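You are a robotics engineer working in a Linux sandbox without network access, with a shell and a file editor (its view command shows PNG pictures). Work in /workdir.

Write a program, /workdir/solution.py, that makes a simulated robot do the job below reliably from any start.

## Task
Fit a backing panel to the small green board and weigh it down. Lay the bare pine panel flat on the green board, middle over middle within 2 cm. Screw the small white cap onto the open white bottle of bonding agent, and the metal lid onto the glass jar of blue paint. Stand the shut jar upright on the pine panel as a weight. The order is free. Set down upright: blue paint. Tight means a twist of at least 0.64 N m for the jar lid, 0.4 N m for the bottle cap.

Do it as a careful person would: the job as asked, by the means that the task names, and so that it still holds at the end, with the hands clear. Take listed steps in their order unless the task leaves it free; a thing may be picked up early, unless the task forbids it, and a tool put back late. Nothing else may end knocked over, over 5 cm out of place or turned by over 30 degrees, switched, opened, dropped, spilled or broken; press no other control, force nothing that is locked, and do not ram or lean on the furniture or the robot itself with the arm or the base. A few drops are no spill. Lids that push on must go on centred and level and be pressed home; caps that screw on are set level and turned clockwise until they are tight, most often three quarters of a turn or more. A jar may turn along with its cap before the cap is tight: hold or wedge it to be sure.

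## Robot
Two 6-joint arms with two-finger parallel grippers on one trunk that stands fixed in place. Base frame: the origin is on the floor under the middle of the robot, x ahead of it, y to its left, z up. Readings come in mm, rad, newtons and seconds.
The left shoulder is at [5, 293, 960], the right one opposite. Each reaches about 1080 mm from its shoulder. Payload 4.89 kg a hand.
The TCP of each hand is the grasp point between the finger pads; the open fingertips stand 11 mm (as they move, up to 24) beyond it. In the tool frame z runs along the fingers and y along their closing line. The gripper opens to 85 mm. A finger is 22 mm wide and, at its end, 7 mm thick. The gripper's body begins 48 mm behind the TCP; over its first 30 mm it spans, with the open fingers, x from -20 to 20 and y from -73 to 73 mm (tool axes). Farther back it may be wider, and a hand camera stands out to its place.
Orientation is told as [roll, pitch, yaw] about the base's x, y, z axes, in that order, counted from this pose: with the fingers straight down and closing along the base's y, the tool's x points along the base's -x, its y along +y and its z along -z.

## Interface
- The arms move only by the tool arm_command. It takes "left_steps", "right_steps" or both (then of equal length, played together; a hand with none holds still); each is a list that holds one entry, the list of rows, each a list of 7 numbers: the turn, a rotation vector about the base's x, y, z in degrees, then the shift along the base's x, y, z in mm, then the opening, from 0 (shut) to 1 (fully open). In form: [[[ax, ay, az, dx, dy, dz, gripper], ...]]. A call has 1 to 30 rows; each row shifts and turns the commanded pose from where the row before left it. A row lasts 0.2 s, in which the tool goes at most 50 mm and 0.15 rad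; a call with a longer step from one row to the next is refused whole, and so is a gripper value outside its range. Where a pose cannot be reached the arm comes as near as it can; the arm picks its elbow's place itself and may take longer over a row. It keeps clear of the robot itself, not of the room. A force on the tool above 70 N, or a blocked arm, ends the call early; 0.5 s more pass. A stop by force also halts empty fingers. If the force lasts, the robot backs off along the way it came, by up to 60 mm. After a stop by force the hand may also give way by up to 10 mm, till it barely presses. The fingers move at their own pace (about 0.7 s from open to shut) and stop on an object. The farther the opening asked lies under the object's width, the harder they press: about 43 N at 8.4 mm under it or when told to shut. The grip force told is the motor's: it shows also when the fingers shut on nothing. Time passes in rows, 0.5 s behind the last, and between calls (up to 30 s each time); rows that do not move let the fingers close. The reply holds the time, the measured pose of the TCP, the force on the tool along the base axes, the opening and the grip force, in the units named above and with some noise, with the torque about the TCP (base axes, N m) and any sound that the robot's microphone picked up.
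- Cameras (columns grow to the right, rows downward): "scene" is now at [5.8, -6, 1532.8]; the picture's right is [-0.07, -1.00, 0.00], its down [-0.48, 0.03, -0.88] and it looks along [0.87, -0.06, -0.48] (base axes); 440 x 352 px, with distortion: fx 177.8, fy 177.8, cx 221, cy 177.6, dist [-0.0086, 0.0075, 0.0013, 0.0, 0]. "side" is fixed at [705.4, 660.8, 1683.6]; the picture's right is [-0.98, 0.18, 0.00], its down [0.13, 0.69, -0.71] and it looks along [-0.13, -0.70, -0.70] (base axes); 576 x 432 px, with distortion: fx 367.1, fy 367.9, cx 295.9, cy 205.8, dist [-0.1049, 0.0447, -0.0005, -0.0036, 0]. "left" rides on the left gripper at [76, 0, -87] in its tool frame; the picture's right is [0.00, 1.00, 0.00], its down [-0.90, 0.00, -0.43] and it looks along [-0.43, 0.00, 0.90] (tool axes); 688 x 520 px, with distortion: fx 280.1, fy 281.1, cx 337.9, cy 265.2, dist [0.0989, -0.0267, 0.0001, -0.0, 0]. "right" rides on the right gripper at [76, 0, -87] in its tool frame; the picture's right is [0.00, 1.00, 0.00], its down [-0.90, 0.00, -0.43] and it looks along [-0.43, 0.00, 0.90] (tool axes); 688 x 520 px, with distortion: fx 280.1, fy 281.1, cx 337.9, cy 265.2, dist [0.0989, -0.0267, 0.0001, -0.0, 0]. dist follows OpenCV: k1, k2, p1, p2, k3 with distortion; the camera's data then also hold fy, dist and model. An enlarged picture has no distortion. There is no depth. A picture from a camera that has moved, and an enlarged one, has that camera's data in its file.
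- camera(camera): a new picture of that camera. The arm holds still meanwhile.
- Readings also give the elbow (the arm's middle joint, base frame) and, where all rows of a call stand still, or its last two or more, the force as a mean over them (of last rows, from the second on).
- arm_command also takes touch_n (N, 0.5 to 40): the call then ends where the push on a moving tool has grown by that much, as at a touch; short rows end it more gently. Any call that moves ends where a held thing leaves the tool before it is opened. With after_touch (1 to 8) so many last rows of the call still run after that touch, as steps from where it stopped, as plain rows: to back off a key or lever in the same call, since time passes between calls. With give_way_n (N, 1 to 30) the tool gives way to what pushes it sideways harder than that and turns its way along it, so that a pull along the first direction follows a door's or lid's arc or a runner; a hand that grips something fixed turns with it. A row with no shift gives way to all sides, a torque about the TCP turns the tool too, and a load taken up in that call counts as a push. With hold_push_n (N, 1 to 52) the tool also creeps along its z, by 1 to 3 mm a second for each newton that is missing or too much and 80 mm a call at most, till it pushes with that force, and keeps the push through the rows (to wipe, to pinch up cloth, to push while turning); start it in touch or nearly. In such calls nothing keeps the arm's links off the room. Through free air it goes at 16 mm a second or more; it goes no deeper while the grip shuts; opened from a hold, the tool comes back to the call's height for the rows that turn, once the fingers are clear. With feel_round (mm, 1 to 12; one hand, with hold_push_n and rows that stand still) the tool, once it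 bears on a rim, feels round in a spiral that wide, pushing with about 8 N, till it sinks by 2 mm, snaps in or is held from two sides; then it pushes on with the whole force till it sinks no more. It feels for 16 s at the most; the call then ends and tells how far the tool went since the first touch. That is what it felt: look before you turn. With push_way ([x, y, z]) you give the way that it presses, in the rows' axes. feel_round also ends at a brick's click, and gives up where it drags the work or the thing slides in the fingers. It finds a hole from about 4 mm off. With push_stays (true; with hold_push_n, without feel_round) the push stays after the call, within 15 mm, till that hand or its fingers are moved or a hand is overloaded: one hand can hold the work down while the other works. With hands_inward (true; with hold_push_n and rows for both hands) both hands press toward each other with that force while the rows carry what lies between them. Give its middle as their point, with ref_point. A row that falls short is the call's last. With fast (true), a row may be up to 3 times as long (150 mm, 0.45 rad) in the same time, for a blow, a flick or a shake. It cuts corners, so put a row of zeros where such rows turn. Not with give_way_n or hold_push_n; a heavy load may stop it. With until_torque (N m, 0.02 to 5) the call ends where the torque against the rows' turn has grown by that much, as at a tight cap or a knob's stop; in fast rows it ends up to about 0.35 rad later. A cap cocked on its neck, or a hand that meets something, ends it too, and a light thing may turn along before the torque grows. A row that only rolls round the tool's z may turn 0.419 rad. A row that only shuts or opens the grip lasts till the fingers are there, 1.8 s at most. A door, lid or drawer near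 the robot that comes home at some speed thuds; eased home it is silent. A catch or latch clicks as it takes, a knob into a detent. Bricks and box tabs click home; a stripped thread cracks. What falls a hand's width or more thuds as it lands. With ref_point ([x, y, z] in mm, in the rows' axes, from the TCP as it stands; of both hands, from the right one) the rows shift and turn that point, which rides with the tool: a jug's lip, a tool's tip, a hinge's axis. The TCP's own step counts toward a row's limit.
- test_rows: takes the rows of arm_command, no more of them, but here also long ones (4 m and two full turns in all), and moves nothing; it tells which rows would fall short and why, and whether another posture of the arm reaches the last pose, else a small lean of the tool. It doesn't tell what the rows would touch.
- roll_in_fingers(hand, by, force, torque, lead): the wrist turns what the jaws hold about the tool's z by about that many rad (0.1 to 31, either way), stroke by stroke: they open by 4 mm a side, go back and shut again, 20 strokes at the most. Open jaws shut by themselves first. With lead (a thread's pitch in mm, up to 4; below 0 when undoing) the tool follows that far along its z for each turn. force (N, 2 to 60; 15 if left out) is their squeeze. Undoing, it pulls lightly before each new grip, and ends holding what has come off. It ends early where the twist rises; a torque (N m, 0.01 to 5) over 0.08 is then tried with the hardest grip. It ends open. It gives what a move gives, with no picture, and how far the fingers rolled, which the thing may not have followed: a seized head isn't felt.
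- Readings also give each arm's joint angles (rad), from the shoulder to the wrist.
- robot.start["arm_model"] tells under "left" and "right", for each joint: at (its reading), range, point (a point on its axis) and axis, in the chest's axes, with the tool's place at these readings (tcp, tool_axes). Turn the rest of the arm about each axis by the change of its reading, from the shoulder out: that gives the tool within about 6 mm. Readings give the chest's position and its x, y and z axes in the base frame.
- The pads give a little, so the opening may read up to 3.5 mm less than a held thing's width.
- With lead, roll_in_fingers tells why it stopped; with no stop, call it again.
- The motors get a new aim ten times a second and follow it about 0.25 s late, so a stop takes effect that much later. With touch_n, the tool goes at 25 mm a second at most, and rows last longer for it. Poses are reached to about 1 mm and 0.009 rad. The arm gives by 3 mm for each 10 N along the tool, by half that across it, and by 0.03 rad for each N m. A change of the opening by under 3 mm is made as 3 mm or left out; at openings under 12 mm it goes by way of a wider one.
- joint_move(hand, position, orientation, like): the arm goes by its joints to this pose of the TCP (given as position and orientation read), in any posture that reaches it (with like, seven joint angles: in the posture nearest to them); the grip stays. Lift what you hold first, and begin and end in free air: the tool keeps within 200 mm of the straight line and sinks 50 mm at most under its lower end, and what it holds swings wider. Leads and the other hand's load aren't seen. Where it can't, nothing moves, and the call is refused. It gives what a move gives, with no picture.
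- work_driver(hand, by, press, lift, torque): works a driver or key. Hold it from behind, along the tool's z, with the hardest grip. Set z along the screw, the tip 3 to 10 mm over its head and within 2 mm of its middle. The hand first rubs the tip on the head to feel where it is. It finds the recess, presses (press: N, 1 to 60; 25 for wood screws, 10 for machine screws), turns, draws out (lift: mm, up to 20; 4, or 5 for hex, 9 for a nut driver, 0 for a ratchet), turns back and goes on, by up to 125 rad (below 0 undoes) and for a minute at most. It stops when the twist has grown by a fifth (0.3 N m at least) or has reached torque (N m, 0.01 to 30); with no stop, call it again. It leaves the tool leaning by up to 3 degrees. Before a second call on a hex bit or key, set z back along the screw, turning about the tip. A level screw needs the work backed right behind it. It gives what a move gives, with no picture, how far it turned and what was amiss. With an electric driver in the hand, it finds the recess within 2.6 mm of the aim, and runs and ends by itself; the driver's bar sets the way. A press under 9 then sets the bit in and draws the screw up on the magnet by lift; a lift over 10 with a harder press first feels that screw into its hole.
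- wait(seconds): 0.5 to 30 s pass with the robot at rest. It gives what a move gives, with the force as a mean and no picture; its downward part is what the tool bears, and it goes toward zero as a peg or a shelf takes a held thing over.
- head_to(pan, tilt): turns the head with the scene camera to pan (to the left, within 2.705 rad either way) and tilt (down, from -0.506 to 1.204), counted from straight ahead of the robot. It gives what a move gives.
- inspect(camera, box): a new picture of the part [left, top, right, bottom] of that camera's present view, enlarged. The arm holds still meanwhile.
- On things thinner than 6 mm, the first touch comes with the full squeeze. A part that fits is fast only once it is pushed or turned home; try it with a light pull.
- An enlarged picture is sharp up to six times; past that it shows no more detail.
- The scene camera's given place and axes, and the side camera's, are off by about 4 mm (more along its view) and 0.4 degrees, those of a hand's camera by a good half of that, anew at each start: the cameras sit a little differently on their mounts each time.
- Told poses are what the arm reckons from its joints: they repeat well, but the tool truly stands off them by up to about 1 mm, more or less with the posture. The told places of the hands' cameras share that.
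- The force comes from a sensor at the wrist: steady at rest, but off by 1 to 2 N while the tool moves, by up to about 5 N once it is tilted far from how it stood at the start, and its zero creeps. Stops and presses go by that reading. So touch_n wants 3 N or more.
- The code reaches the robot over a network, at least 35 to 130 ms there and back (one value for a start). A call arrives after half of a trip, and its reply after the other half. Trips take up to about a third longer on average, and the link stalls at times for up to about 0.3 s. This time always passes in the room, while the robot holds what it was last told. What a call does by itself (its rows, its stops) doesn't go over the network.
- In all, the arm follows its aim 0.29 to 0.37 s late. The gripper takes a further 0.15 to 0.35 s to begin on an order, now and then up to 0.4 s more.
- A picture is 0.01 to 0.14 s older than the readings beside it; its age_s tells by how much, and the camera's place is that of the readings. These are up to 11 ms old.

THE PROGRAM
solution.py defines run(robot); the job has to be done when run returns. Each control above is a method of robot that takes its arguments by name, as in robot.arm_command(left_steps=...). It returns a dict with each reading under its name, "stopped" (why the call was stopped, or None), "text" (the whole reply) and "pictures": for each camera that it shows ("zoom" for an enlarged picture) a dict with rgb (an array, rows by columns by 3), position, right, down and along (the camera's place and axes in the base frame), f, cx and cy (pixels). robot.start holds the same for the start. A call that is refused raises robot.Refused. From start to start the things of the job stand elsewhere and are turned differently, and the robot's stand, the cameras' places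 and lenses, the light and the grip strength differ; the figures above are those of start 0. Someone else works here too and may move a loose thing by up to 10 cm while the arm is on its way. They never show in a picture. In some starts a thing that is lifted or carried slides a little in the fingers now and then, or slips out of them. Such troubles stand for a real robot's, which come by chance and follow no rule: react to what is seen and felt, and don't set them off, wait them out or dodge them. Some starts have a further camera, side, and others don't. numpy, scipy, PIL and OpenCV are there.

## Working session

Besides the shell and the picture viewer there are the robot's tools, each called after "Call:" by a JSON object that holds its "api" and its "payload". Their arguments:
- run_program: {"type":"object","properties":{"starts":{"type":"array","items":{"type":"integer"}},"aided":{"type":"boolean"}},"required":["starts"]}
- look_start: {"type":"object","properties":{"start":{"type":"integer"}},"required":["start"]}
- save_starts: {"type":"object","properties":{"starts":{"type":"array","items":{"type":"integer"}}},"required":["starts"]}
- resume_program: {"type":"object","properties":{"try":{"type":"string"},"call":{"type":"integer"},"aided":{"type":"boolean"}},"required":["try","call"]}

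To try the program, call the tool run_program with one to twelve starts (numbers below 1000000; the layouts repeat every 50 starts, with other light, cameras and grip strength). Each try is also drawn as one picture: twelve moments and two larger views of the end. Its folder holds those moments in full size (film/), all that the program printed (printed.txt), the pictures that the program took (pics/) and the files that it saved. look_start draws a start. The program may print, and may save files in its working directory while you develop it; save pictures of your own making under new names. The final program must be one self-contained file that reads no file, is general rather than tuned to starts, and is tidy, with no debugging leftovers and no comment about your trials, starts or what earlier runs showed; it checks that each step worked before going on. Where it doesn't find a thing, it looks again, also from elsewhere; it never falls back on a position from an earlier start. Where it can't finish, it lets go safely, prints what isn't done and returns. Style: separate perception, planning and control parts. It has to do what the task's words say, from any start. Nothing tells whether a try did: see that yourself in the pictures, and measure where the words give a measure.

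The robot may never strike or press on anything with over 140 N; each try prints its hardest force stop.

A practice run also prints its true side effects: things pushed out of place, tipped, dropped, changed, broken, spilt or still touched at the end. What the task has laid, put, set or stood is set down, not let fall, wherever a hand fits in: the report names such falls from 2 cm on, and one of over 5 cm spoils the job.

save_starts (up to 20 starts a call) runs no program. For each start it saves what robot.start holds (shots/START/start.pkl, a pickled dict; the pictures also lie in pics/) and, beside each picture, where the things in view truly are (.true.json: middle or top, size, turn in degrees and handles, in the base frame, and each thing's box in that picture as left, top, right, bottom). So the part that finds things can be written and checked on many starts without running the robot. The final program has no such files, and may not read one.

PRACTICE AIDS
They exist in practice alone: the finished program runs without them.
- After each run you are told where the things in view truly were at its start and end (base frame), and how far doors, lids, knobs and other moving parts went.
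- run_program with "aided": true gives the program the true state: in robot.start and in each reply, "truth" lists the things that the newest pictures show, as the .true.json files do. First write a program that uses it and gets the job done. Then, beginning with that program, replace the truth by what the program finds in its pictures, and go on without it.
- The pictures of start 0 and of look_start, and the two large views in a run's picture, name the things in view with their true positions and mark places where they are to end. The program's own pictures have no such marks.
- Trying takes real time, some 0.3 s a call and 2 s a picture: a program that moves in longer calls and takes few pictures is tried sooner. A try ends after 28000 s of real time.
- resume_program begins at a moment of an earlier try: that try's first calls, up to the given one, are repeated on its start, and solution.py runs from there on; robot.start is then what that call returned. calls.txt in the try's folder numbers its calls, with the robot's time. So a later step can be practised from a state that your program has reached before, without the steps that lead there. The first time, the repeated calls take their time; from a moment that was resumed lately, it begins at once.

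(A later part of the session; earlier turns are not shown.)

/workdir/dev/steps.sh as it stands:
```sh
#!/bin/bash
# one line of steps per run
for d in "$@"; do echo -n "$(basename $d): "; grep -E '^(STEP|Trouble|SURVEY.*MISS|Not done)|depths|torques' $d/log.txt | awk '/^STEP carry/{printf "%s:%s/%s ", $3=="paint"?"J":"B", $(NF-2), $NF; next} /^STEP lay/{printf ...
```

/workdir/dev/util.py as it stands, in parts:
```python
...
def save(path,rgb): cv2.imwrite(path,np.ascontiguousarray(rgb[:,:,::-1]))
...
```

View /workdir/runs/035_start45/film.png

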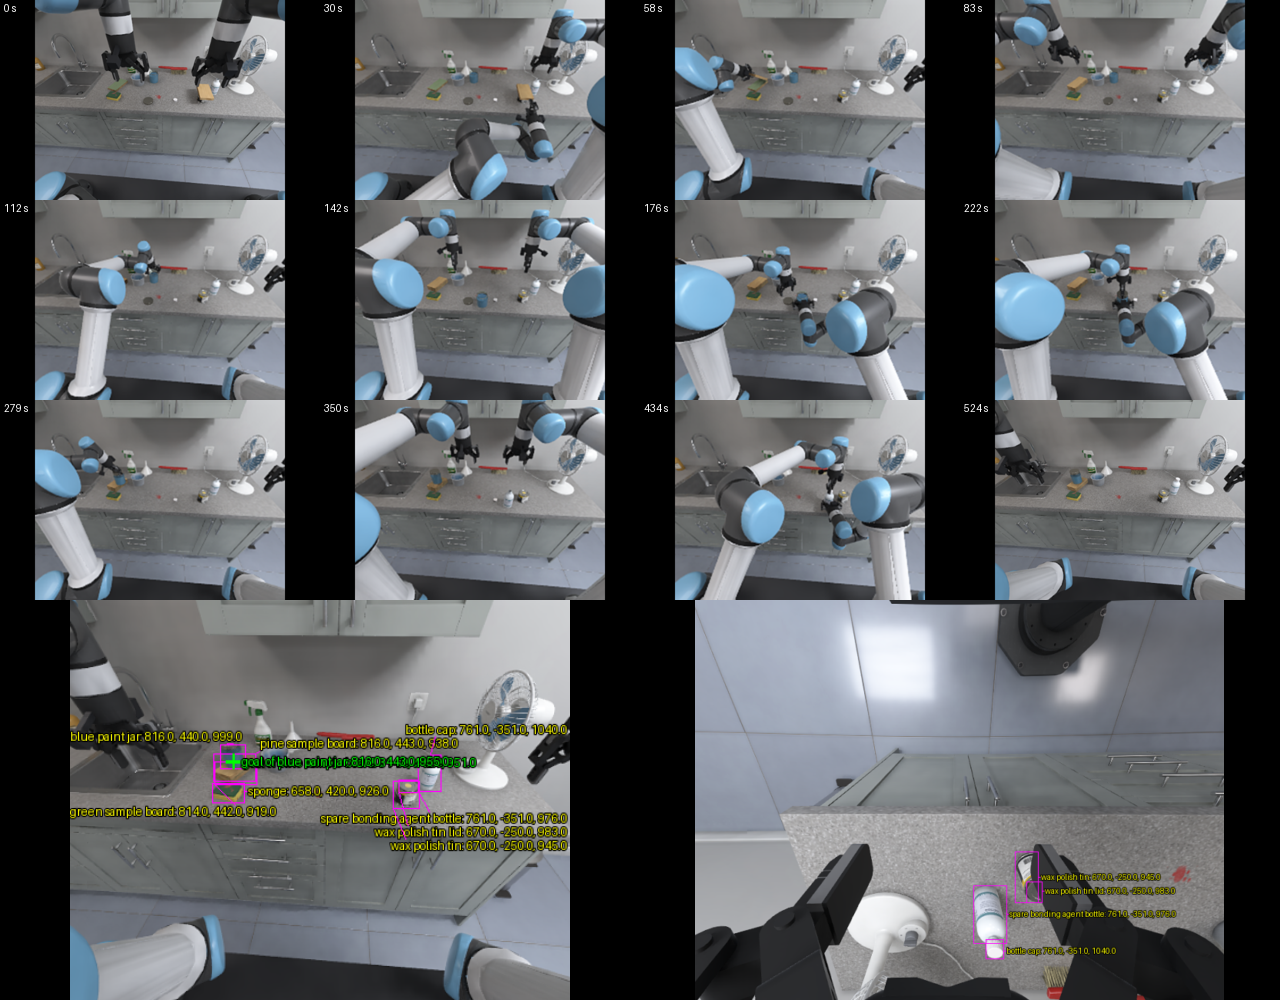

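```bash
cd /workdir && python - <<'E'
from PIL import Image
a=[Image.open(f'runs/035_start45/pics/{n}.png') for n in ('029_left','033_left')]
o=Image.new('RGB',(1376,520)); o.paste(a[0],(0,0)); o.paste(a[1],(688,0)); o.save('view/tip1.png')
E
grep -n -B3 -A30 'STEP carry paint jar.*81[0-9]\.' runs/035_start45/log.txt | cut -c1-200 | grep -v '^.*track' | head -30
```

```text
145-  green board [816.   443.   910.18] 0.42 err [2.   1.   0.18] dyaw -0.4
146-  bottle cap [650.46 -49.57 910.18] 0.68 err [0.46 0.43 0.18]
147-   #119 t259 l13 [399.3, 429.5, 1230.1] F[0.3, 0.3, 0.7] M-0.01 op85.1 g0.3 q-0.43 r13 [399.7, -428.8, 1229.7] F[-0.9, 1.7, 0.7] M0.0 op85.1 g0.0 q-0.43   
148:STEP carry paint jar [607.2   44.87 910.18] -> [816.49 442.94 948.21] left lean 30
149-   #120 t264 l15 [574.5, 64.5, 1071.4] F[0.7, 0.3, 1.3] M-0.02 op85.1 g0.0 q-0.14   
155-   #122 t265 l2 [573.6, 63.6, 1071.6] F[1.0, -0.5, 1.7] M0.01 op85.1 g0.0 q-0.14   
156-   #123 t269 l16 [603.4, 46.0, 1010.0] F[0.7, 0.1, 1.7] M-0.01 op85.1 g0.1 q-0.14 {'touch_n': 8}  
157-   #124 t270 l2 [604.5, 46.4, 1011.1] F[0.8, 0.0, 2.0] M-0.02 op85.1 g0.1 q-0.13   
158-   #125 t272 l1 [604.4, 46.2, 1011.4] F[0.6, 0.0, 1.8] M0.0 op72.8 g19.4 q-0.13   
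159-   #126 t279 l30 [775.7, 396.7, 1067.9] F[0.1, -0.6, -5.1] M0.06 op72.8 g18.7 q-0.73   
160-      truth:  paint jar [607.0, 44.0, 962.0] -> [778.0, 394.0, 1018.0] tilt 1
161-      truth: jar lid [607.0, 44.0, 1009.0] -> [778.0, 395.0, 1065.0] tilt 1
162-   #127 t281 l7 [814.5, 444.8, 1067.0] F[0.4, 0.0, -4.3] M-0.02 op72.8 g18.7 q-0.79   
163-      truth:  paint jar [778.0, 394.0, 1018.0] -> [817.0, 442.0, 1017.0] tilt 1
164-      truth: jar lid [778.0, 395.0, 1065.0] -> [817.0, 443.0, 1064.0] tilt 1
166-   #129 t282 l2 [813.6, 443.7, 1067.6] F[0.6, -0.2, -4.3] M-0.01 op72.8 g18.9 q-0.79   
167-   #130 t287 l23 [813.9, 443.4, 1050.2] F[-0.5, -1.4, -0.8] M0.09 op72.8 g18.8 q-0.79 {'touch_n': 4} stopped in row 18 (left hand): the force on the tool changed by as much as was asked; the comma
168-      truth:  paint jar [816.0, 441.0, 1017.0] -> [816.0, 441.0, 1000.0] tilt 1
169-      truth: jar lid [816.0, 442.0, 1065.0] -> [816.0, 442.0, 1048.0] tilt 1
170-   #131 t288 l2 [813.1, 443.7, 1050.1] F[0.6, -2.6, 5.6] M0.05 op72.8 g19.1 q-0.79   
171-   #132 t290 l1 [813.2, 443.6, 1050.1] F[0.5, -0.5, 2.2] M0.03 op76.7 g0.1 q-0.79   
172-   #133 t291 l1 [813.2, 443.5, 1050.1] F[0.3, -0.5, 2.2] M0.04 op84.8 g0.1 q-0.79   
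173-   #134 t293 l8 [782.2, 461.3, 1106.7] F[1.0, -0.1, 0.3] M-0.02 op84.8 g0.1 q-0.83   
174-   #135 t296 l12 [400.1, 429.5, 1229.9] F[0.4, -0.6, -0.3] M-0.01 op84.8 g0.0 q-0.43   
175-   #136 t298 l6 [600.3, 339.9, 1229.6] F[0.7, 1.1, 0.4] M-0.06 op84.8 g0.1 q-0.11 r6 [600.0, -339.5, 1230.2] F[0.8, 1.1, -0.2] M-0.08 op85.1 g0.1 q-0.11   
176-   #139 t300 l6 [619.5, 135.6, 1230.3] F[0.1, 0.6, 0.6] M-0.03 op84.8 g0.0 q0.28 r6 [619.6, -135.0, 1230.5] F[0.5, 0.4, 0.4] M-0.04 op85.1 g0.1 q0.27   
177-   #142 t304 l13 [720.6, 230.4, 1149.9] F[0.0, 0.2, 0.1] M-0.01 op84.8 g0.1 q-1.31 r13 [720.4, -229.8, 1149.9] F[-0.5, 0.7, 0.0] M0.0 op85.1 g0.1 q-1.31   
178-SURVEY #144 t304 level 910.2 cpu 5.6  
```

View /workdir/view/tip1.png

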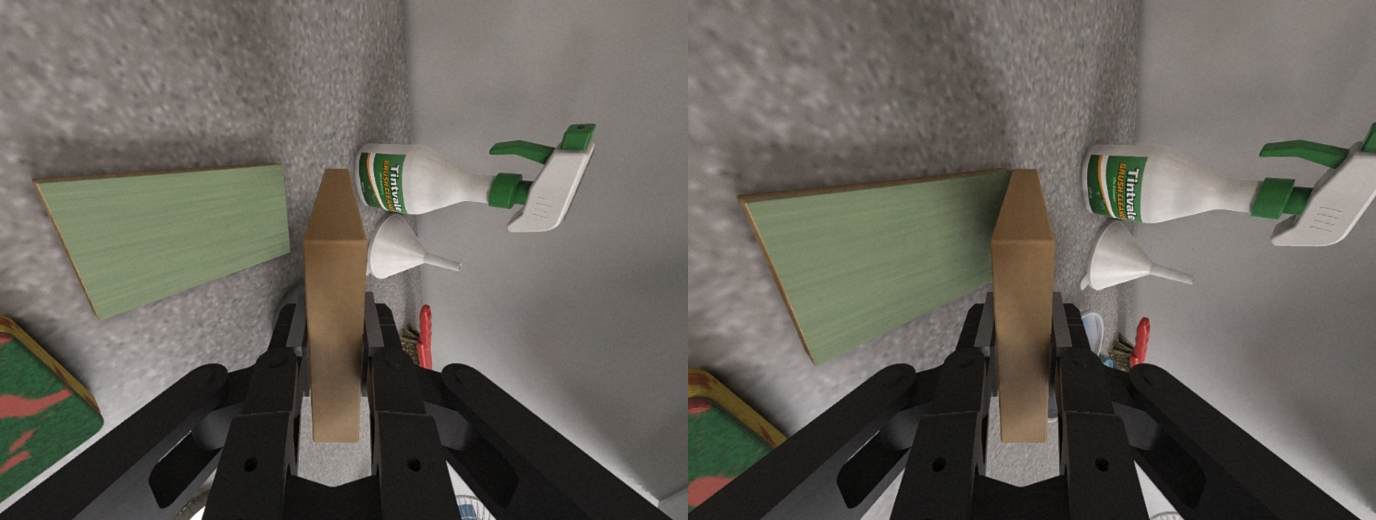

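Call:
{"api": "run_program", "payload": {"starts": [46,47,40,28], "aided": true}}

```text
start 46: the program ran to its end; ended at 694 s after 299 calls; force stops 0; side effects: none; picture: runs/036_start46/film.png
truly, at the start (base frame, mm): pine sample board middle [670.0, -250.0, 994.0], turned 180.0 degrees; green sample board middle [808.0, 436.0, 919.0], turned -102.0 degrees; spare bonding agent bottle middle [899.0, -299.0, 976.0], turned -58.0 degrees; blue paint jar middle [910.0, -53.0, 961.0], turned 115.0 degrees; wax polish tin middle [670.0, -250.0, 945.0], turned 180.0 degrees; jar lid middle [630.0, 150.0, 917.0], turned 180.0 degrees; desk fan vanes middle [858.0, -564.0, 1175.0], turned to 0.0 degrees (shut 0.0, open 180.0); bottle cap middle [650.0, -50.0, 918.0], turned 180.0 degrees; sponge middle [658.0, 420.0, 926.0]
truly, at the end (base frame, mm): pine sample board middle [813.0, 435.0, 938.0], turned -100.0 degrees; green sample board middle [808.0, 436.0, 919.0], turned -102.0 degrees; spare bonding agent bottle middle [901.0, -300.0, 976.0], turned 174.0 degrees; blue paint jar middle [815.0, 434.0, 999.0], turned 115.0 degrees; sponge middle [658.0, 420.0, 926.0]; wax polish tin lid middle [670.0, -250.0, 983.0], turned 180.0 degrees; wax polish tin middle [670.0, -250.0, 945.0], turned 180.0 degrees
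truly, parts that move: desk fan vanes turns from 0 (shut) to 180 (open) degrees: 0 at the start, 0 to 0 on the way, 0 at the end; desk fan speed dial turns from 0 (shut) to 120 (open) degrees: 0 at the start, 0 to 0 on the way, 0 at the end; cleaner spray bottle trigger turns from 0 (shut) to 20 (open) degrees: -0 at the start, -0 to -0 on the way, -0 at the end; top right counter drawer slides from 0 (shut) to 475 (open) mm: 0 at the start, 0 to 0 on the way, 0 at the end; second right counter drawer slides from 0 (shut) to 475 (open) mm: 0 at the start, 0 to 0 on the way, 0 at the end; tap lever turns from 0 (shut) to 40 (open) degrees: -0 at the start, -0 to -0 on the way, -0 at the end; tap spout turns from 0 (shut) to 60 (open) degrees: 0 at the start, 0 to 0 on the way, 0 at the end; left counter cupboard door turns from 0 (shut) to 94 (open) degrees: 0 at the start, 0 to 0 on the way, 0 at the end
Trouble: stopped in row 11 (right hand): the held thing left the tool; the commanded pose is now the measured one
Trouble: the bottle is not to be seen
The job is done.
END t 694.3 cpu 104

start 47: the program ran to its end; ended at 616 s after 290 calls; force stops 0; side effects: none; picture: runs/036_start47/film.png
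truly, at the start (base frame, mm): pine sample board middle [670.0, -250.0, 994.0], turned 180.0 degrees; green sample board middle [820.0, 430.0, 919.0], turned 19.0 degrees; spare bonding agent bottle middle [870.0, -157.0, 976.0], turned -29.0 degrees; blue paint jar middle [768.0, 117.0, 961.0], turned 109.0 degrees; jar lid middle [630.0, 150.0, 917.0], turned 180.0 degrees; bottle cap middle [650.0, -50.0, 918.0], turned 180.0 degrees; sponge middle [658.0, 420.0, 926.0]
truly, at the end (base frame, mm): pine sample board middle [821.0, 431.0, 938.0], turned -161.0 degrees; green sample board middle [820.0, 430.0, 919.0], turned 19.0 degrees; spare bonding agent bottle middle [871.0, -158.0, 976.0], turned -17.0 degrees; blue paint jar middle [822.0, 430.0, 999.0], turned 111.0 degrees; sponge middle [658.0, 420.0, 926.0]; wax polish tin lid middle [670.0, -250.0, 983.0], turned 180.0 degrees; wax polish tin middle [670.0, -250.0, 945.0], turned 180.0 degrees
truly, parts that move: desk fan vanes turns from 0 (shut) to 180 (open) degrees: 0 at the start, 0 to 0 on the way, 0 at the end; desk fan speed dial turns from 0 (shut) to 120 (open) degrees: 0 at the start, 0 to 0 on the way, 0 at the end; cleaner spray bottle trigger turns from 0 (shut) to 20 (open) degrees: -0 at the start, -0 to -0 on the way, -0 at the end; top right counter drawer slides from 0 (shut) to 475 (open) mm: 0 at the start, 0 to 0 on the way, 0 at the end; second right counter drawer slides from 0 (shut) to 475 (open) mm: 0 at the start, 0 to 0 on the way, 0 at the end; left counter cupboard door turns from 0 (shut) to 94 (open) degrees: 0 at the start, 0 to 0 on the way, 0 at the end
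Trouble: stopped in row 7 (right hand): the held thing left the tool; the commanded pose is now the measured one
Trouble: stopped in row 10 (right hand): the held thing left the tool; the commanded pose is now the measured one
The job is done.
END t 616.4 cpu 84

start 40: the program ran to its end; ended at 564 s after 237 calls; force stops 0; side effects: none; picture: runs/036_start40/film.png
truly, at the start (base frame, mm): pine sample board middle [670.0, -300.0, 994.0], turned 180.0 degrees; green sample board middle [801.0, 75.0, 919.0], turned 27.0 degrees; spare bonding agent bottle middle [885.0, -327.0, 976.0], turned -26.0 degrees; blue paint jar middle [941.0, -144.0, 961.0], turned 8.0 degrees; wax polish tin middle [670.0, -300.0, 945.0], turned 180.0 degrees; jar lid middle [630.0, 100.0, 917.0], turned -180.0 degrees; bottle cap middle [650.0, -100.0, 918.0], turned -180.0 degrees
truly, at the end (base frame, mm): pine sample board middle [802.0, 77.0, 938.0], turned -153.0 degrees; green sample board middle [801.0, 75.0, 919.0], turned 27.0 degrees; spare bonding agent bottle middle [885.0, -328.0, 976.0], turned -26.0 degrees; blue paint jar middle [804.0, 77.0, 999.0], turned 8.0 degrees; wax polish tin lid middle [670.0, -300.0, 983.0], turned -180.0 degrees; sponge middle [658.0, 370.0, 926.0]; wax polish tin middle [670.0, -300.0, 945.0], turned -180.0 degrees
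truly, parts that move: desk fan vanes turns from 0 (shut) to 180 (open) degrees: 0 at the start, 0 to 0 on the way, 0 at the end; desk fan speed dial turns from 0 (shut) to 120 (open) degrees: 0 at the start, 0 to 0 on the way, 0 at the end; cleaner spray bottle trigger turns from 0 (shut) to 20 (open) degrees: -0 at the start, -0 to -0 on the way, -0 at the end; top right counter drawer slides from 0 (shut) to 475 (open) mm: 0 at the start, 0 to 0 on the way, 0 at the end; second right counter drawer slides from 0 (shut) to 475 (open) mm: 0 at the start, 0 to 0 on the way, 0 at the end; left counter cupboard door turns from 0 (shut) to 94 (open) degrees: 0 at the start, 0 to 0 on the way, 0 at the end
The job is done.
END t 564.0 cpu 79

start 28: the program ran to its end; ended at 529 s after 238 calls; force stops 0; side effects: none; picture: runs/036_start28/film.png
truly, at the start (base frame, mm): pine sample board middle [670.0, -200.0, 994.0], turned 180.0 degrees; green sample board middle [743.0, 268.0, 919.0], turned -91.0 degrees; spare bonding agent bottle middle [725.0, 71.0, 976.0], turned -102.0 degrees; blue paint jar middle [900.0, 34.0, 961.0], turned -31.0 degrees; wax polish tin middle [670.0, -200.0, 945.0], turned 180.0 degrees; jar lid middle [630.0, 200.0, 917.0], turned 180.0 degrees; bottle cap middle [650.0, 0.0, 918.0], turned 180.0 degrees
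truly, at the end (base frame, mm): pine sample board middle [744.0, 267.0, 938.0], turned 91.0 degrees; green sample board middle [743.0, 268.0, 919.0], turned -91.0 degrees; spare bonding agent bottle middle [726.0, 70.0, 976.0], turned -102.0 degrees; blue paint jar middle [745.0, 264.0, 999.0], turned -35.0 degrees; sponge middle [658.0, 470.0, 926.0]; jar lid middle [745.0, 264.0, 1047.0], turned -84.0 degrees; wax polish tin lid middle [670.0, -200.0, 983.0], turned 180.0 degrees
truly, parts that move: desk fan vanes turns from 0 (shut) to 180 (open) degrees: 0 at the start, 0 to 0 on the way, 0 at the end; desk fan speed dial turns from 0 (shut) to 120 (open) degrees: 0 at the start, 0 to 0 on the way, 0 at the end; top right counter drawer slides from 0 (shut) to 475 (open) mm: 0 at the start, 0 to 0 on the way, 0 at the end; cleaner spray bottle trigger turns from 0 (shut) to 20 (open) degrees: -0 at the start, -0 to -0 on the way, -0 at the end; second right counter drawer slides from 0 (shut) to 475 (open) mm: 0 at the start, 0 to 0 on the way, 0 at the end; left counter cupboard door turns from 0 (shut) to 94 (open) degrees: 0 at the start, 0 to 0 on the way, 0 at the end
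The job is done.
END t 528.7 cpu 75
```

```bash
cd /workdir && dev/steps.sh runs/036*; for s in 46 47 40 28; do echo == $s; grep -A32 'STEP lay tip' runs/036_start$s/log.txt | grep -E 'STEP|truth|green board|touch_n' | cut -c1-170; done; grep -n -B12 -A32 'held thing left' runs/036_start46/log.txt | cut -c1-210 | grep -v track | head -90
```

```text
036_start28: lay J:left/30 shut (8.3>11.3 0.97) J:left/15 B:left/15 shut (6.7>11.5 0.57) B:left/0  feel=0
036_start40: lay J:right/30 shut (8.2>10.6 0.91) J:left/30 B:right/30 shut (6.7>11.6 0.56) B:right/30  feel=1
036_start46: lay lay J:right/30 shut (8.5>11.8 1.02) J:left/30 B:right/45 <<Trouble: stopped in row 11 (right hand): the held thing left the tool;>> <<SURVEY #185 t423 level 910.9 cpu 6.7 MISSING ['bottle']>> <<SURVEY #191 t435 level 910.9 cpu 10.7 MISSING ['bottle']>> <<Trouble: the bottle is not to be seen>> B:right/30 shut (6.6>11.6 0.58) B:right/30  feel=0
036_start47: lay J:left/15 shut (8.5>10.9 1.04) J:left/30 B:right/30 <<Trouble: stopped in row 7 (right hand): the held thing left the tool; >> B:right/30 <<Trouble: stopped in row 10 (right hand): the held thing left the tool;>> B:right/30 shut (6.2>11.2 0.58) B:right/30  feel=0
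== 46
STEP lay tip left 1 [50.  77.8]
   #16 t35 l16 [598.0, -250.0, 995.0] F[-3.3, -1.2, 0.3] M0.12 op70.4 g0.1 q-1.56 {'touch_n': 8}  
      truth: mple board [670.0, -250.0, 995.0] -> [771.0, 125.0, 1036.0] tilt 50
      truth: mple board [771.0, 125.0, 1036.0] -> [816.0, 467.0, 1052.0] tilt 50
  track green board moved [0.71 0.76 0.  ] support 0.80 err [0.61 0.02 0.86] dyaw -0.1
  track green board moved [ 1.59 -0.95  0.  ] support 0.80 err [0.59 0.05 0.86] dyaw -0.1
      truth: mple board [816.0, 467.0, 1053.0] -> [817.0, 468.0, 1001.0] tilt 50
   #25 t62 l13 [805.9, 419.0, 1055.6] F[1.3, -0.7, -1.5] M0.05 op18.8 g42.6 q-0.23 {'touch_n': 4} stopped in row 8 (left hand): the force on the tool changed by as much a
  track green board moved [-0.15  0.12  0.  ] support 0.71 err [0.44 0.17 0.86] dyaw -0.2
  track green board moved [ 1.4  -0.82  0.  ] support 0.71 err [0.4  0.18 0.86] dyaw -0.1
  track green board moved [ 0.61 -6.29  0.  ] support 0.53 err [ 5.61 24.71  0.86] dyaw -0.1
  track green board moved [-1.23 -1.03  0.  ] support 0.59 err [ 27.77 -42.03   0.86] dyaw 89.8
  track green board moved [0.29 0.7  0.  ] support 0.20 err [35.29  1.7   0.86] dyaw 86.8
== 47
STEP lay tip left -1 [42.   19.27]
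   #16 t34 l15 [596.9, -250.6, 994.6] F[1.2, -0.5, -0.4] M0.2 op70.4 g0.1 q1.56 {'touch_n': 8}  
      truth: mple board [670.0, -250.0, 995.0] -> [781.0, 158.0, 1103.0] tilt 42
      truth: mple board [781.0, 158.0, 1103.0] -> [839.0, 437.0, 1048.0] tilt 42
  track green board moved [1.15 0.56 0.  ] support 0.78 err [-0.05  0.66 -0.33] dyaw 0.2
  track green board moved [ 0.97 -0.34  0.  ] support 0.78 err [-0.03  0.66 -0.33] dyaw 0.2
      truth: mple board [839.0, 437.0, 1048.0] -> [840.0, 438.0, 996.0] tilt 42
   #26 t59 l13 [788.4, 419.1, 1037.4] F[-0.9, 0.3, 2.0] M0.05 op18.9 g32.2 q1.71 {'touch_n': 4} stopped in row 10 (left hand): the force on the tool changed by as much as
  track green board moved [ 0.08 -0.09  0.  ] support 0.68 err [ 0.05  0.57 -0.33] dyaw 0.2
  track green board moved [-1.99 -0.34  0.  ] support 0.69 err [ 0.01  0.66 -0.33] dyaw 0.3
  track green board moved [-1.18  3.88  0.  ] support 0.57 err [-44.18  22.88  -0.33] dyaw 88.9
== 40
STEP lay tip left -1 [42.   26.82]
   #16 t36 l15 [597.5, -300.6, 995.2] F[0.2, -5.4, 1.9] M0.92 op70.5 g0.0 q1.56 {'touch_n': 8}  
      truth: mple board [670.0, -300.0, 995.0] -> [816.0, 76.0, 1050.0] tilt 43
  track green board moved [0.47 0.24 0.  ] support 0.72 err [0.4  0.34 0.6 ] dyaw -0.1
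  track green board moved [0.37 1.37 0.  ] support 0.71 err [0.37 0.37 0.6 ] dyaw -0.1
      truth: mple board [819.0, 85.0, 1050.0] -> [820.0, 86.0, 998.0] tilt 42
   #24 t56 l13 [772.4, 60.7, 1037.7] F[0.0, -3.1, 1.3] M0.38 op18.8 g43.9 q2.33 {'touch_n': 4} stopped in row 11 (left hand): the force on the tool changed by as much as 
  track green board moved [-0.18  0.02  0.  ] support 0.74 err [0.22 0.36 0.6 ] dyaw -0.1
  track green board moved [0.21 1.34 0.  ] support 0.74 err [0.21 0.34 0.6 ] dyaw -0.1
  track green board moved [-2.56  4.96  0.  ] support 0.62 err [-47.56  15.96   0.6 ] dyaw -89.5
      truth: mple board [812.0, 82.0, 980.0] -> [802.0, 77.0, 938.0] tilt 0
== 28
STEP lay tip left -1 [ 42. -90.]
   #16 t35 l15 [598.6, -200.5, 994.8] F[1.3, -0.1, 0.2] M-0.07 op70.3 g0.1 q1.58 {'touch_n': 8}  
      truth: mple board [670.0, -200.0, 995.0] -> [729.0, 63.0, 1094.0] tilt 42
      truth: mple board [729.0, 63.0, 1094.0] -> [743.0, 246.0, 1051.0] tilt 42
  track green board moved [1. 1. 0.] support 0.68 err [1.   0.   0.68] dyaw 1.0
  track green board moved [ 0. -1.  0.] support 0.68 err [1.   0.   0.68] dyaw 1.0
      truth: mple board [743.0, 246.0, 1051.0] -> [744.0, 247.0, 999.0] tilt 42
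   #24 t58 l13 [743.8, 301.7, 1037.2] F[1.7, -0.5, 1.2] M-0.22 op18.7 g34.9 q-0.41 {'touch_n': 4} stopped in row 11 (left hand): the force on the tool changed by as much 
  track green board moved [-1. -1.  0.] support 0.72 err [ 0.   -1.    0.68] dyaw 1.0
  track green board moved [-1. -2.  0.] support 0.72 err [ 0.   -1.    0.68] dyaw 1.0
  track green board moved [ 4.44 -1.13  0.  ] support 0.51 err [35.44 32.87  0.68] dyaw 88.0
      truth: mple board [744.0, 257.0, 980.0] -> [744.0, 267.0, 938.0] tilt 0
209-  pine panel [812.42 435.55 929.  ] 0.65 err [-0.58  0.55  0.  ] dyaw 0.0
210-  green board [813.   437.   910.86] 0.41 err [5.   1.   0.86] dyaw 2.0
211-  bottle cap [650.17 -49.74 910.86] 0.78 err [0.17 0.26 0.86]
212-   #165 t388 l13 [399.9, 429.5, 1230.5] F[0.3, -1.2, 0.0] M-0.02 op85.2 g0.1 q-0.43 r13 [399.9, -430.0, 1230.6] F[0.4, 0.7, -0.2] M-0.01 op83.2 g0.1 q-0.43   
213-STEP carry bottle [ 899.33 -298.82  910.86] -> [ 606.   -150.    910.86] right lean 45
214-   #166 t394 r15 [839.0, -298.7, 1104.4] F[1.8, 1.7, 1.5] M-0.18 op52.4 g0.1 q-0.02   
218-   #168 t395 r2 [840.8, -299.7, 1104.3] F[2.2, 2.3, 1.4] M-0.22 op52.4 g0.0 q-0.01   
219-   #169 t399 r16 [890.2, -299.7, 1055.0] F[2.0, 2.5, 1.5] M-0.24 op52.4 g0.0 q-0.01 {'touch_n': 8}  
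220-   #170 t401 r1 [890.2, -299.6, 1055.0] F[1.7, 2.2, 1.4] M-0.18 op26.0 g42.1 q-0.02   
221:   #171 t404 r29 [806.9, -218.3, 1067.5] F[2.4, 2.1, 3.0] M-0.17 op20.4 g0.1 q0.08  stopped in row 11 (right hand): the held thing left the tool; the commanded pose is now the measured one 
222-      truth: ent bottle [899.0, -300.0, 977.0] -> [832.0, -227.0, 981.0] tilt 17
223-   #172 t406 l0 [400.1, 429.5, 1230.5] F[-0.2, -1.6, 0.2] M-0.04 op85.2 g0.1 q-0.43 r0 [806.8, -218.2, 1067.8] F[2.4, 1.8, 1.9] M-0.17 op20.4 g0.4 q0.08 {'seconds': 0.5}  
224-   #173 t407 r1 [806.9, -218.2, 1067.7] F[2.3, 1.7, 0.9] M-0.16 op24.4 g0.1 q0.08   
225-      truth: ent bottle [832.0, -227.0, 981.0] -> [861.0, -220.0, 978.0] tilt 4
226-   #174 t409 r1 [806.8, -218.2, 1067.7] F[2.7, 1.9, 1.0] M-0.19 op52.4 g0.0 q0.08   
227-      truth: ent bottle [861.0, -220.0, 978.0] -> [826.0, -234.0, 978.0] tilt 4
228-   #175 t411 r8 [757.6, -218.2, 1117.0] F[2.7, 2.2, 0.9] M-0.21 op52.4 g0.0 q0.09   
229-      truth: ent bottle [826.0, -234.0, 978.0] -> [854.0, -202.0, 978.0] tilt 4
230:Trouble: stopped in row 11 (right hand): the held thing left the tool; the commanded pose is now the measured one
231-   #176 t415 r13 [399.1, -429.4, 1229.9] F[0.9, 0.4, -0.1] M-0.01 op52.4 g0.1 q-0.43   
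232-      truth: ent bottle [854.0, -202.0, 978.0] -> [843.0, -188.0, 979.0] tilt 8
233-   #177 t417 l6 [600.7, 339.6, 1229.5] F[-1.1, -1.2, 0.6] M0.03 op85.2 g0.1 q-0.11 r6 [601.1, -340.0, 1229.6] F[0.5, 0.9, 0.5] M-0.03 op85.2 g0.0 q-0.12   
234-      truth: ent bottle [843.0, -188.0, 979.0] -> [862.0, -190.0, 977.0] tilt 2
235-      truth: ent bottle [862.0, -190.0, 977.0] -> [851.0, -175.0, 978.0] tilt 4
236-      truth: ent bottle [851.0, -175.0, 978.0] -> [838.0, -158.0, 979.0] tilt 6
237-   #180 t419 l6 [620.2, 135.1, 1229.8] F[0.1, -1.3, 0.3] M0.02 op85.2 g0.1 q0.27 r6 [620.2, -135.3, 1230.8] F[0.6, 0.5, 0.0] M0.01 op85.2 g0.0 q0.28   
238-      truth: ent bottle [838.0, -158.0, 979.0] -> [764.0, -168.0, 978.0] tilt 5
239-   #183 t423 l13 [718.9, 230.4, 1150.4] F[-0.2, -1.2, -0.3] M-0.02 op85.2 g0.1 q-1.31 r13 [719.3, -230.5, 1149.8] F[-0.3, 0.5, -0.4] M-0.02 op85.2 g0.0 q-1.32   
240-      truth: ent bottle [758.0, -190.0, 978.0] -> [816.0, -149.0, 977.0] tilt 1
241-SURVEY #185 t423 level 910.9 cpu 6.7 MISSING ['bottle']
242-  paint jar [814.32 434.32 948.29] 0.69 err [-0.68  0.32  0.29]
243-  pine panel [812.12 435.28 929.62] 0.65 err [-0.88  0.28  0.62] dyaw -0.0
244-  green board [813.   434.   910.86] 0.39 err [ 5.   -2.    0.86] dyaw 2.0
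245-  bottle cap [650.3  -49.69 910.86] 0.78 err [0.3  0.31 0.86]
246-   #186 t432 l10 [690.8, 150.7, 1170.6] F[-0.1, -2.0, 1.2] M0.09 op85.2 g0.0 q-0.24 r10 [689.4, -150.4, 1170.4] F[1.0, 1.0, 0.6] M-0.04 op85.2 g0.1 q-0.24   
247-   #189 t435 l9 [559.6, 449.5, 1179.7] F[0.2, -1.5, 0.2] M0.06 op85.2 g0.0 q-0.18 r9 [560.0, -449.1, 1179.2] F[1.3, 1.8, 0.1] M-0.1 op85.2 g0.1 q-0.17   
248-SURVEY #191 t435 level 910.9 cpu 10.7 MISSING ['bottle']
249-  paint jar [813.85 434.69 948.29] 0.68 err [-1.15  0.69  0.29]
250-  pine panel [812.39 435.33 929.27] 0.62 err [-0.61  0.33  0.27] dyaw -0.1
251-  green board [813.   434.   910.86] 0.38 err [ 5.   -2.    0.86] dyaw 1.9
252-  bottle cap [650.3  -49.73 910.86] 0.79 err [0.3  0.27 0.86]
253-   #192 t448 l5 [399.9, 429.3, 1230.8] F[0.3, -1.0, -0.1] M-0.04 op85.2 g0.1 q-0.43 r5 [399.9, -430.0, 1230.0] F[0.5, 0.4, -0.4] M0.0 op85.2 g0.1 q-0.43   
254-Trouble: the bottle is not to be seen
255-   #193 t451 l6 [599.6, 339.9, 1229.4] F[-0.8, -1.3, 0.5] M0.02 op85.2 g0.1 q-0.11 r6 [599.9, -340.3, 1230.2] F[0.6, 1.0, 0.6] M-0.02 op85.2 g0.0 q-0.11   
256-   #196 t454 l6 [620.5, 135.3, 1229.0] F[0.4, -0.9, -0.2] M0.02 op85.2 g0.1 q0.27 r6 [620.2, -135.0, 1230.4] F[0.9, 0.8, 0.5] M-0.04 op85.2 g0.0 q0.28   
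257-   #199 t457 l13 [719.9, 229.7, 1150.1] F[-0.2, -0.9, 0.5] M0.0 op85.2 g0.1 q-1.31 r13 [720.0, -229.7, 1149.7] F[0.2, 0.8, 0.1] M0.0 op85.2 g0.1 q-1.31   
258-SURVEY #201 t457 level 910.9 cpu 7.1  
259-  bottle [ 811.13 -145.66  910.86] 0.75 err [0.13 0.34 0.86]
260-  paint jar [813.45 433.47 948.29] 0.69 err [-1.55 -0.53  0.29]
261-  pine panel [812.21 435.22 929.42] 0.65 err [-0.79  0.22  0.42] dyaw -0.1
262-  green board [813.   434.   910.86] 0.40 err [ 5.   -2.    0.86] dyaw 1.9
```

```bash
cd /workdir && sed -n '/STEP lay tip/,/STEP carry/p' runs/036_start46/log.txt | cut -c1-200 | tail -62; grep -n -B6 -A8 'held thing left the tool; the commanded pose is now the measured one $' runs/036_start47/log.txt | cut -c1-190 | grep -v track
```

```text
      truth: mple board [670.0, -250.0, 995.0] -> [771.0, 125.0, 1036.0] tilt 50
   #20 t54 l30 [805.5, 418.6, 1112.5] F[0.9, 0.5, -2.7] M0.03 op18.8 g42.8 q-0.23   
      truth: mple board [771.0, 125.0, 1036.0] -> [816.0, 467.0, 1052.0] tilt 50
   #21 t55 l1 [805.5, 418.4, 1112.7] F[1.0, 0.2, -2.9] M0.05 op18.8 g42.5 q-0.23   
   #22 t56 l0 [805.5, 418.4, 1112.7] F[1.0, 0.4, -2.7] M0.04 op18.8 g42.8 q-0.23 r0 [400.5, -430.2, 1229.7] F[0.5, 0.5, 0.0] M0.0 op85.2 g0.1 q-0.43 {'seconds': 0.5}  
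  track green board moved [0.71 0.76 0.  ] support 0.80 err [0.61 0.02 0.86] dyaw -0.1
  track green board moved [ 1.59 -0.95  0.  ] support 0.80 err [0.59 0.05 0.86] dyaw -0.1
   #24 t60 l11 [805.7, 419.4, 1060.8] F[0.7, -0.1, -3.3] M0.05 op18.8 g42.9 q-0.24   
      truth: mple board [816.0, 467.0, 1053.0] -> [817.0, 468.0, 1001.0] tilt 50
   #25 t62 l13 [805.9, 419.0, 1055.6] F[1.3, -0.7, -1.5] M0.05 op18.8 g42.6 q-0.23 {'touch_n': 4} stopped in row 8 (left hand): the force on the tool changed by as much as was asked; the commanded pos
  track green board moved [-0.15  0.12  0.  ] support 0.71 err [0.44 0.17 0.86] dyaw -0.2
  track green board moved [ 1.4  -0.82  0.  ] support 0.71 err [0.4  0.18 0.86] dyaw -0.1
  track green board moved [ 0.61 -6.29  0.  ] support 0.53 err [ 5.61 24.71  0.86] dyaw -0.1
  track green board moved [-1.23 -1.03  0.  ] support 0.59 err [ 27.77 -42.03   0.86] dyaw 89.8
  track green board moved [0.29 0.7  0.  ] support 0.20 err [35.29  1.7   0.86] dyaw 86.8
   #27 t64 l1 [806.0, 419.1, 1055.6] F[1.0, -0.5, -2.2] M0.06 op23.2 g0.3 q-0.23   
   #28 t65 l1 [806.0, 419.1, 1055.5] F[1.0, -0.3, -2.3] M0.07 op35.2 g0.2 q-0.23   
   #29 t67 l1 [806.0, 419.0, 1055.5] F[0.9, -0.7, -2.2] M0.06 op46.4 g0.2 q-0.23   
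   #30 t68 l1 [806.0, 419.0, 1055.4] F[1.1, -0.6, -2.3] M0.08 op58.4 g0.2 q-0.23   
   #31 t70 l1 [806.0, 419.0, 1055.3] F[1.0, -0.6, -2.2] M0.06 op70.4 g0.6 q-0.23   
   #32 t76 l30 [792.1, 360.6, 973.3] F[0.2, 0.1, -1.9] M-0.01 op70.4 g0.1 q-0.13   
      truth: mple board [814.0, 458.0, 988.0] -> [821.0, 492.0, 938.0] tilt 0
   #33 t78 l3 [791.3, 356.1, 973.6] F[1.1, 0.3, -2.1] M0.05 op70.4 g0.1 q-0.12   
   #34 t79 l1 [791.3, 356.1, 973.5] F[1.3, 0.5, -2.1] M0.07 op70.4 g0.0 q-0.12   
   #35 t80 l1 [791.3, 356.1, 973.6] F[1.1, 0.3, -2.3] M0.05 op70.4 g0.1 q-0.12   
   #36 t83 l9 [781.2, 312.4, 1027.5] F[0.6, 0.6, -2.2] M-0.01 op70.4 g0.1 q-0.04   
   #37 t86 l15 [400.3, 429.4, 1229.5] F[0.5, -0.9, 0.1] M-0.01 op70.4 g0.0 q-0.44   
   #38 t88 l6 [600.0, 339.9, 1229.6] F[0.0, -1.8, 0.1] M0.08 op85.2 g0.1 q-0.11 r6 [600.2, -339.4, 1230.0] F[0.9, 0.6, 1.0] M-0.03 op85.2 g0.1 q-0.11   
   #41 t91 l6 [619.7, 134.8, 1230.6] F[-0.6, -1.7, 0.0] M0.07 op85.2 g0.1 q0.27 r6 [619.3, -135.4, 1230.1] F[0.7, 0.1, 0.5] M-0.02 op85.2 g0.0 q0.27   
   #44 t94 l13 [721.0, 230.3, 1150.1] F[-0.3, -0.9, 0.1] M0.0 op85.2 g0.1 q-1.31 r13 [720.2, -230.2, 1149.6] F[0.1, -0.1, 0.3] M-0.01 op85.2 g0.0 q-1.31   
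SURVEY #46 t94 level 910.9 cpu 6.6  
  bottle [ 899.66 -298.74  910.86] 0.75 err [0.66 0.26 0.86]
  paint jar [910.81 -52.72 910.86] 0.55 err [0.81 0.28 0.86]
  pine panel [821.05 492.55 929.01] 0.78 err [0.05 0.55 0.01] dyaw -0.2
  green board [807.   437.   910.86] 0.54 err [-1.    1.    0.86] dyaw 1.8
  bottle cap [650.28 -49.77 910.86] 0.77 err [0.28 0.23 0.86]
  jar lid [630.25 150.17 910.86] 0.80 err [0.25 0.17 0.86]
   #47 t105 l13 [399.1, 429.2, 1230.4] F[-0.3, -1.0, 0.3] M-0.01 op85.2 g0.1 q-0.43 r13 [400.7, -429.8, 1229.7] F[0.9, 0.3, 0.0] M-0.02 op85.2 g0.1 q-0.43   
STEP lay nudge left [840.06 598.11 956.2 ] [828.15 531.99 956.2 ]
   #48 t112 l25 [839.9, 597.9, 1046.2] F[-1.0, -0.8, 1.1] M0.04 op55.2 g0.1 q-2.26   
  track pine panel moved [-0.62 -0.95  0.  ] support 0.86 err [-0.57 -0.4   0.01] dyaw -0.1
  track pine panel moved [ -0.97 -12.85   0.  ] support 0.13 err [24.03 13.15  0.01] dyaw 22.3
  track pine panel moved [ -6.81 -14.14   0.  ] support 0.73 err [0.19 2.86 0.01] dyaw -0.2
   #50 t117 l20 [839.5, 598.1, 957.0] F[-1.0, -1.6, 1.3] M0.04 op55.2 g0.0 q-2.25 {'touch_n': 8}  
   #51 t118 l2 [840.5, 598.4, 956.1] F[-0.8, -1.1, 1.7] M0.02 op55.2 g0.0 q-2.26   
   #52 t124 l24 [829.2, 531.2, 956.4] F[-0.4, -0.6, 1.6] M0.02 op55.2 g0.2 q-2.18 {'touch_n': 12}  
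      truth: mple board [821.0, 492.0, 938.0] -> [813.0, 436.0, 938.0] tilt 0
   #53 t126 l8 [840.0, 598.9, 956.0] F[-0.4, -1.5, 1.1] M0.02 op55.2 g0.1 q-2.26   
   #54 t129 l8 [840.3, 597.9, 1046.8] F[-0.8, -0.8, 0.7] M0.02 op55.2 g0.0 q-2.26   
   #55 t135 l25 [400.6, 429.8, 1229.0] F[-0.4, -1.4, 0.2] M0.01 op55.2 g0.1 q-0.43   
   #56 t137 l6 [600.0, 339.9, 1231.0] F[-0.7, -1.4, 0.2] M0.06 op85.2 g0.0 q-0.11 r6 [600.0, -339.8, 1230.2] F[0.9, 0.8, 0.8] M-0.05 op85.2 g0.1 q-0.11   
   #59 t139 l6 [619.8, 134.9, 1229.3] F[-0.2, -1.0, 0.4] M0.03 op85.2 g0.1 q0.27 r6 [619.8, -135.1, 1230.1] F[1.1, 0.4, 1.1] M-0.02 op85.2 g0.1 q0.27   
   #62 t143 l13 [720.6, 230.4, 1150.4] F[0.4, -1.4, 0.9] M0.0 op85.2 g0.0 q-1.31 r13 [720.8, -229.9, 1149.6] F[-0.5, 0.4, 0.2] M-0.01 op85.2 g0.1 q-1.31   
SURVEY #64 t143 level 910.9 cpu 5.8  
  bottle [ 899.42 -298.87  910.86] 0.75 err [0.42 0.13 0.86]
  paint jar [910.66 -52.8  910.86] 0.55 err [0.66 0.2  0.86]
  pine panel [812.5  435.62 929.22] 0.77 err [-0.5  -0.38  0.22] dyaw -0.1
  green board [810.   437.   910.86] 0.40 err [2.   1.   0.86] dyaw -1.1
  bottle cap [650.05 -49.66 910.86] 0.79 err [0.05 0.34 0.86]
  jar lid [630.06 150.3  910.86] 0.80 err [0.06 0.3  0.86]
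   #65 t152 l13 [399.5, 428.9, 1229.9] F[-0.2, -1.2, -0.2] M0.01 op85.2 g0.0 q-0.44 r13 [399.7, -430.2, 1230.4] F[1.0, 0.4, 0.4] M-0.03 op85.2 g0.1 q-0.43   
STEP carry paint jar [910.66 -52.8  910.86] -> [ 606.   -135.    910.86] right lean 30
193-   #151 t320 r2 [829.1, -157.9, 1116.5] F[-0.9, -2.4, 0.2] M0.14 op52.9 g0.0 q0.16   
194-   #152 t324 r16 [864.2, -158.1, 1054.6] F[-1.1, -1.8, 1.0] M0.12 op52.9 g0.1 q0.16 {'touch_n': 8}  
195-   #153 t326 r1 [864.2, -158.1, 1054.7] F[-0.7, -2.6, 0.4] M0.12 op26.0 g25.2 q0.16   
196:   #154 t328 r23 [806.3, -152.6, 1066.4] F[-0.3, -1.9, 0.5] M0.12 op20.1 g0.1 q0.18  stopped in row 7 (right hand): the held thing left the tool; the commanded pose is now the measured o
197-   #155 t330 l0 [399.6, 429.4, 1229.8] F[0.3, 0.0, 1.7] M0.01 op84.8 g0.1 q-0.43 r0 [806.1, -152.5, 1066.4] F[-0.6, -1.9, 0.5] M0.11 op20.1 g0.0 q0.18 {'seconds': 0.5}  
198-   #156 t331 r1 [806.1, -152.5, 1066.4] F[-0.2, -1.8, 0.7] M0.1 op24.0 g0.1 q0.18   
199-   #157 t332 r1 [806.1, -152.5, 1066.4] F[-0.7, -1.9, 0.5] M0.11 op52.9 g0.0 q0.18   
200-   #158 t335 r9 [771.3, -152.1, 1127.3] F[-0.5, -2.3, 0.6] M0.13 op52.9 g0.0 q0.19   
201-Trouble: stopped in row 7 (right hand): the held thing left the tool; the commanded pose is now the measured one
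202-   #159 t338 r15 [399.8, -430.2, 1230.2] F[-0.3, -0.8, -0.3] M0.0 op52.9 g0.1 q-0.44   
203-   #160 t341 l6 [600.2, 339.2, 1229.7] F[0.5, 0.6, 1.1] M-0.01 op84.8 g0.1 q-0.11 r6 [599.5, -339.7, 1230.1] F[-1.4, -1.4, 0.6] M0.05 op84.8 g0.1 q-0.11   
204-   #163 t343 l6 [619.7, 135.7, 1229.7] F[0.3, 0.2, 1.3] M0.0 op84.8 g0.1 q0.27 r6 [620.3, -135.6, 1229.9] F[-0.9, -1.6, 0.1] M0.05 op84.8 g0.1 q0.27   
--
218-   #172 t364 r2 [820.0, -157.7, 1115.1] F[-0.6, -2.3, 1.2] M0.13 op52.9 g0.1 q0.16   
219-   #173 t367 r15 [855.1, -158.0, 1055.2] F[-0.7, -2.0, 0.6] M0.12 op52.9 g0.1 q0.16 {'touch_n': 8}  
220-   #174 t370 r1 [855.1, -157.9, 1055.2] F[-0.4, -1.7, 0.8] M0.12 op25.7 g21.9 q0.16   
221:   #175 t372 r23 [753.1, -140.9, 1066.8] F[-0.1, -2.2, 0.3] M0.12 op20.4 g0.2 q0.21  stopped in row 10 (right hand): the held thing left the tool; the commanded pose is now the measured 
222-      truth: ent bottle [861.0, -157.0, 977.0] -> [805.0, -150.0, 976.0] tilt 0
223-   #176 t373 l0 [400.3, 429.6, 1230.3] F[-1.0, 0.3, 0.6] M0.0 op84.8 g0.1 q-0.44 r0 [753.0, -140.8, 1066.6] F[0.1, -2.1, 0.4] M0.13 op20.4 g0.0 q0.21 {'seconds': 0.5}  
224-   #177 t374 r1 [753.0, -140.8, 1066.6] F[0.0, -2.4, 0.6] M0.14 op24.0 g0.1 q0.21   
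225-   #178 t376 r1 [753.0, -140.8, 1066.6] F[-0.1, -2.4, 0.4] M0.14 op52.0 g0.1 q0.21   
226-   #179 t378 r8 [717.7, -141.4, 1127.7] F[-0.5, -2.3, 0.0] M0.15 op52.4 g0.1 q0.23   
227-Trouble: stopped in row 10 (right hand): the held thing left the tool; the commanded pose is now the measured one
228-   #180 t382 r15 [400.3, -429.2, 1230.0] F[-0.3, -0.1, -0.4] M0.0 op52.4 g0.1 q-0.43   
229-   #181 t384 l6 [600.1, 339.8, 1229.4] F[0.3, 0.4, 1.1] M-0.01 op84.8 g0.0 q-0.11 r6 [599.7, -340.4, 1229.8] F[-0.5, -1.7, 0.5] M0.05 op85.2 g0.1 q-0.11   
```

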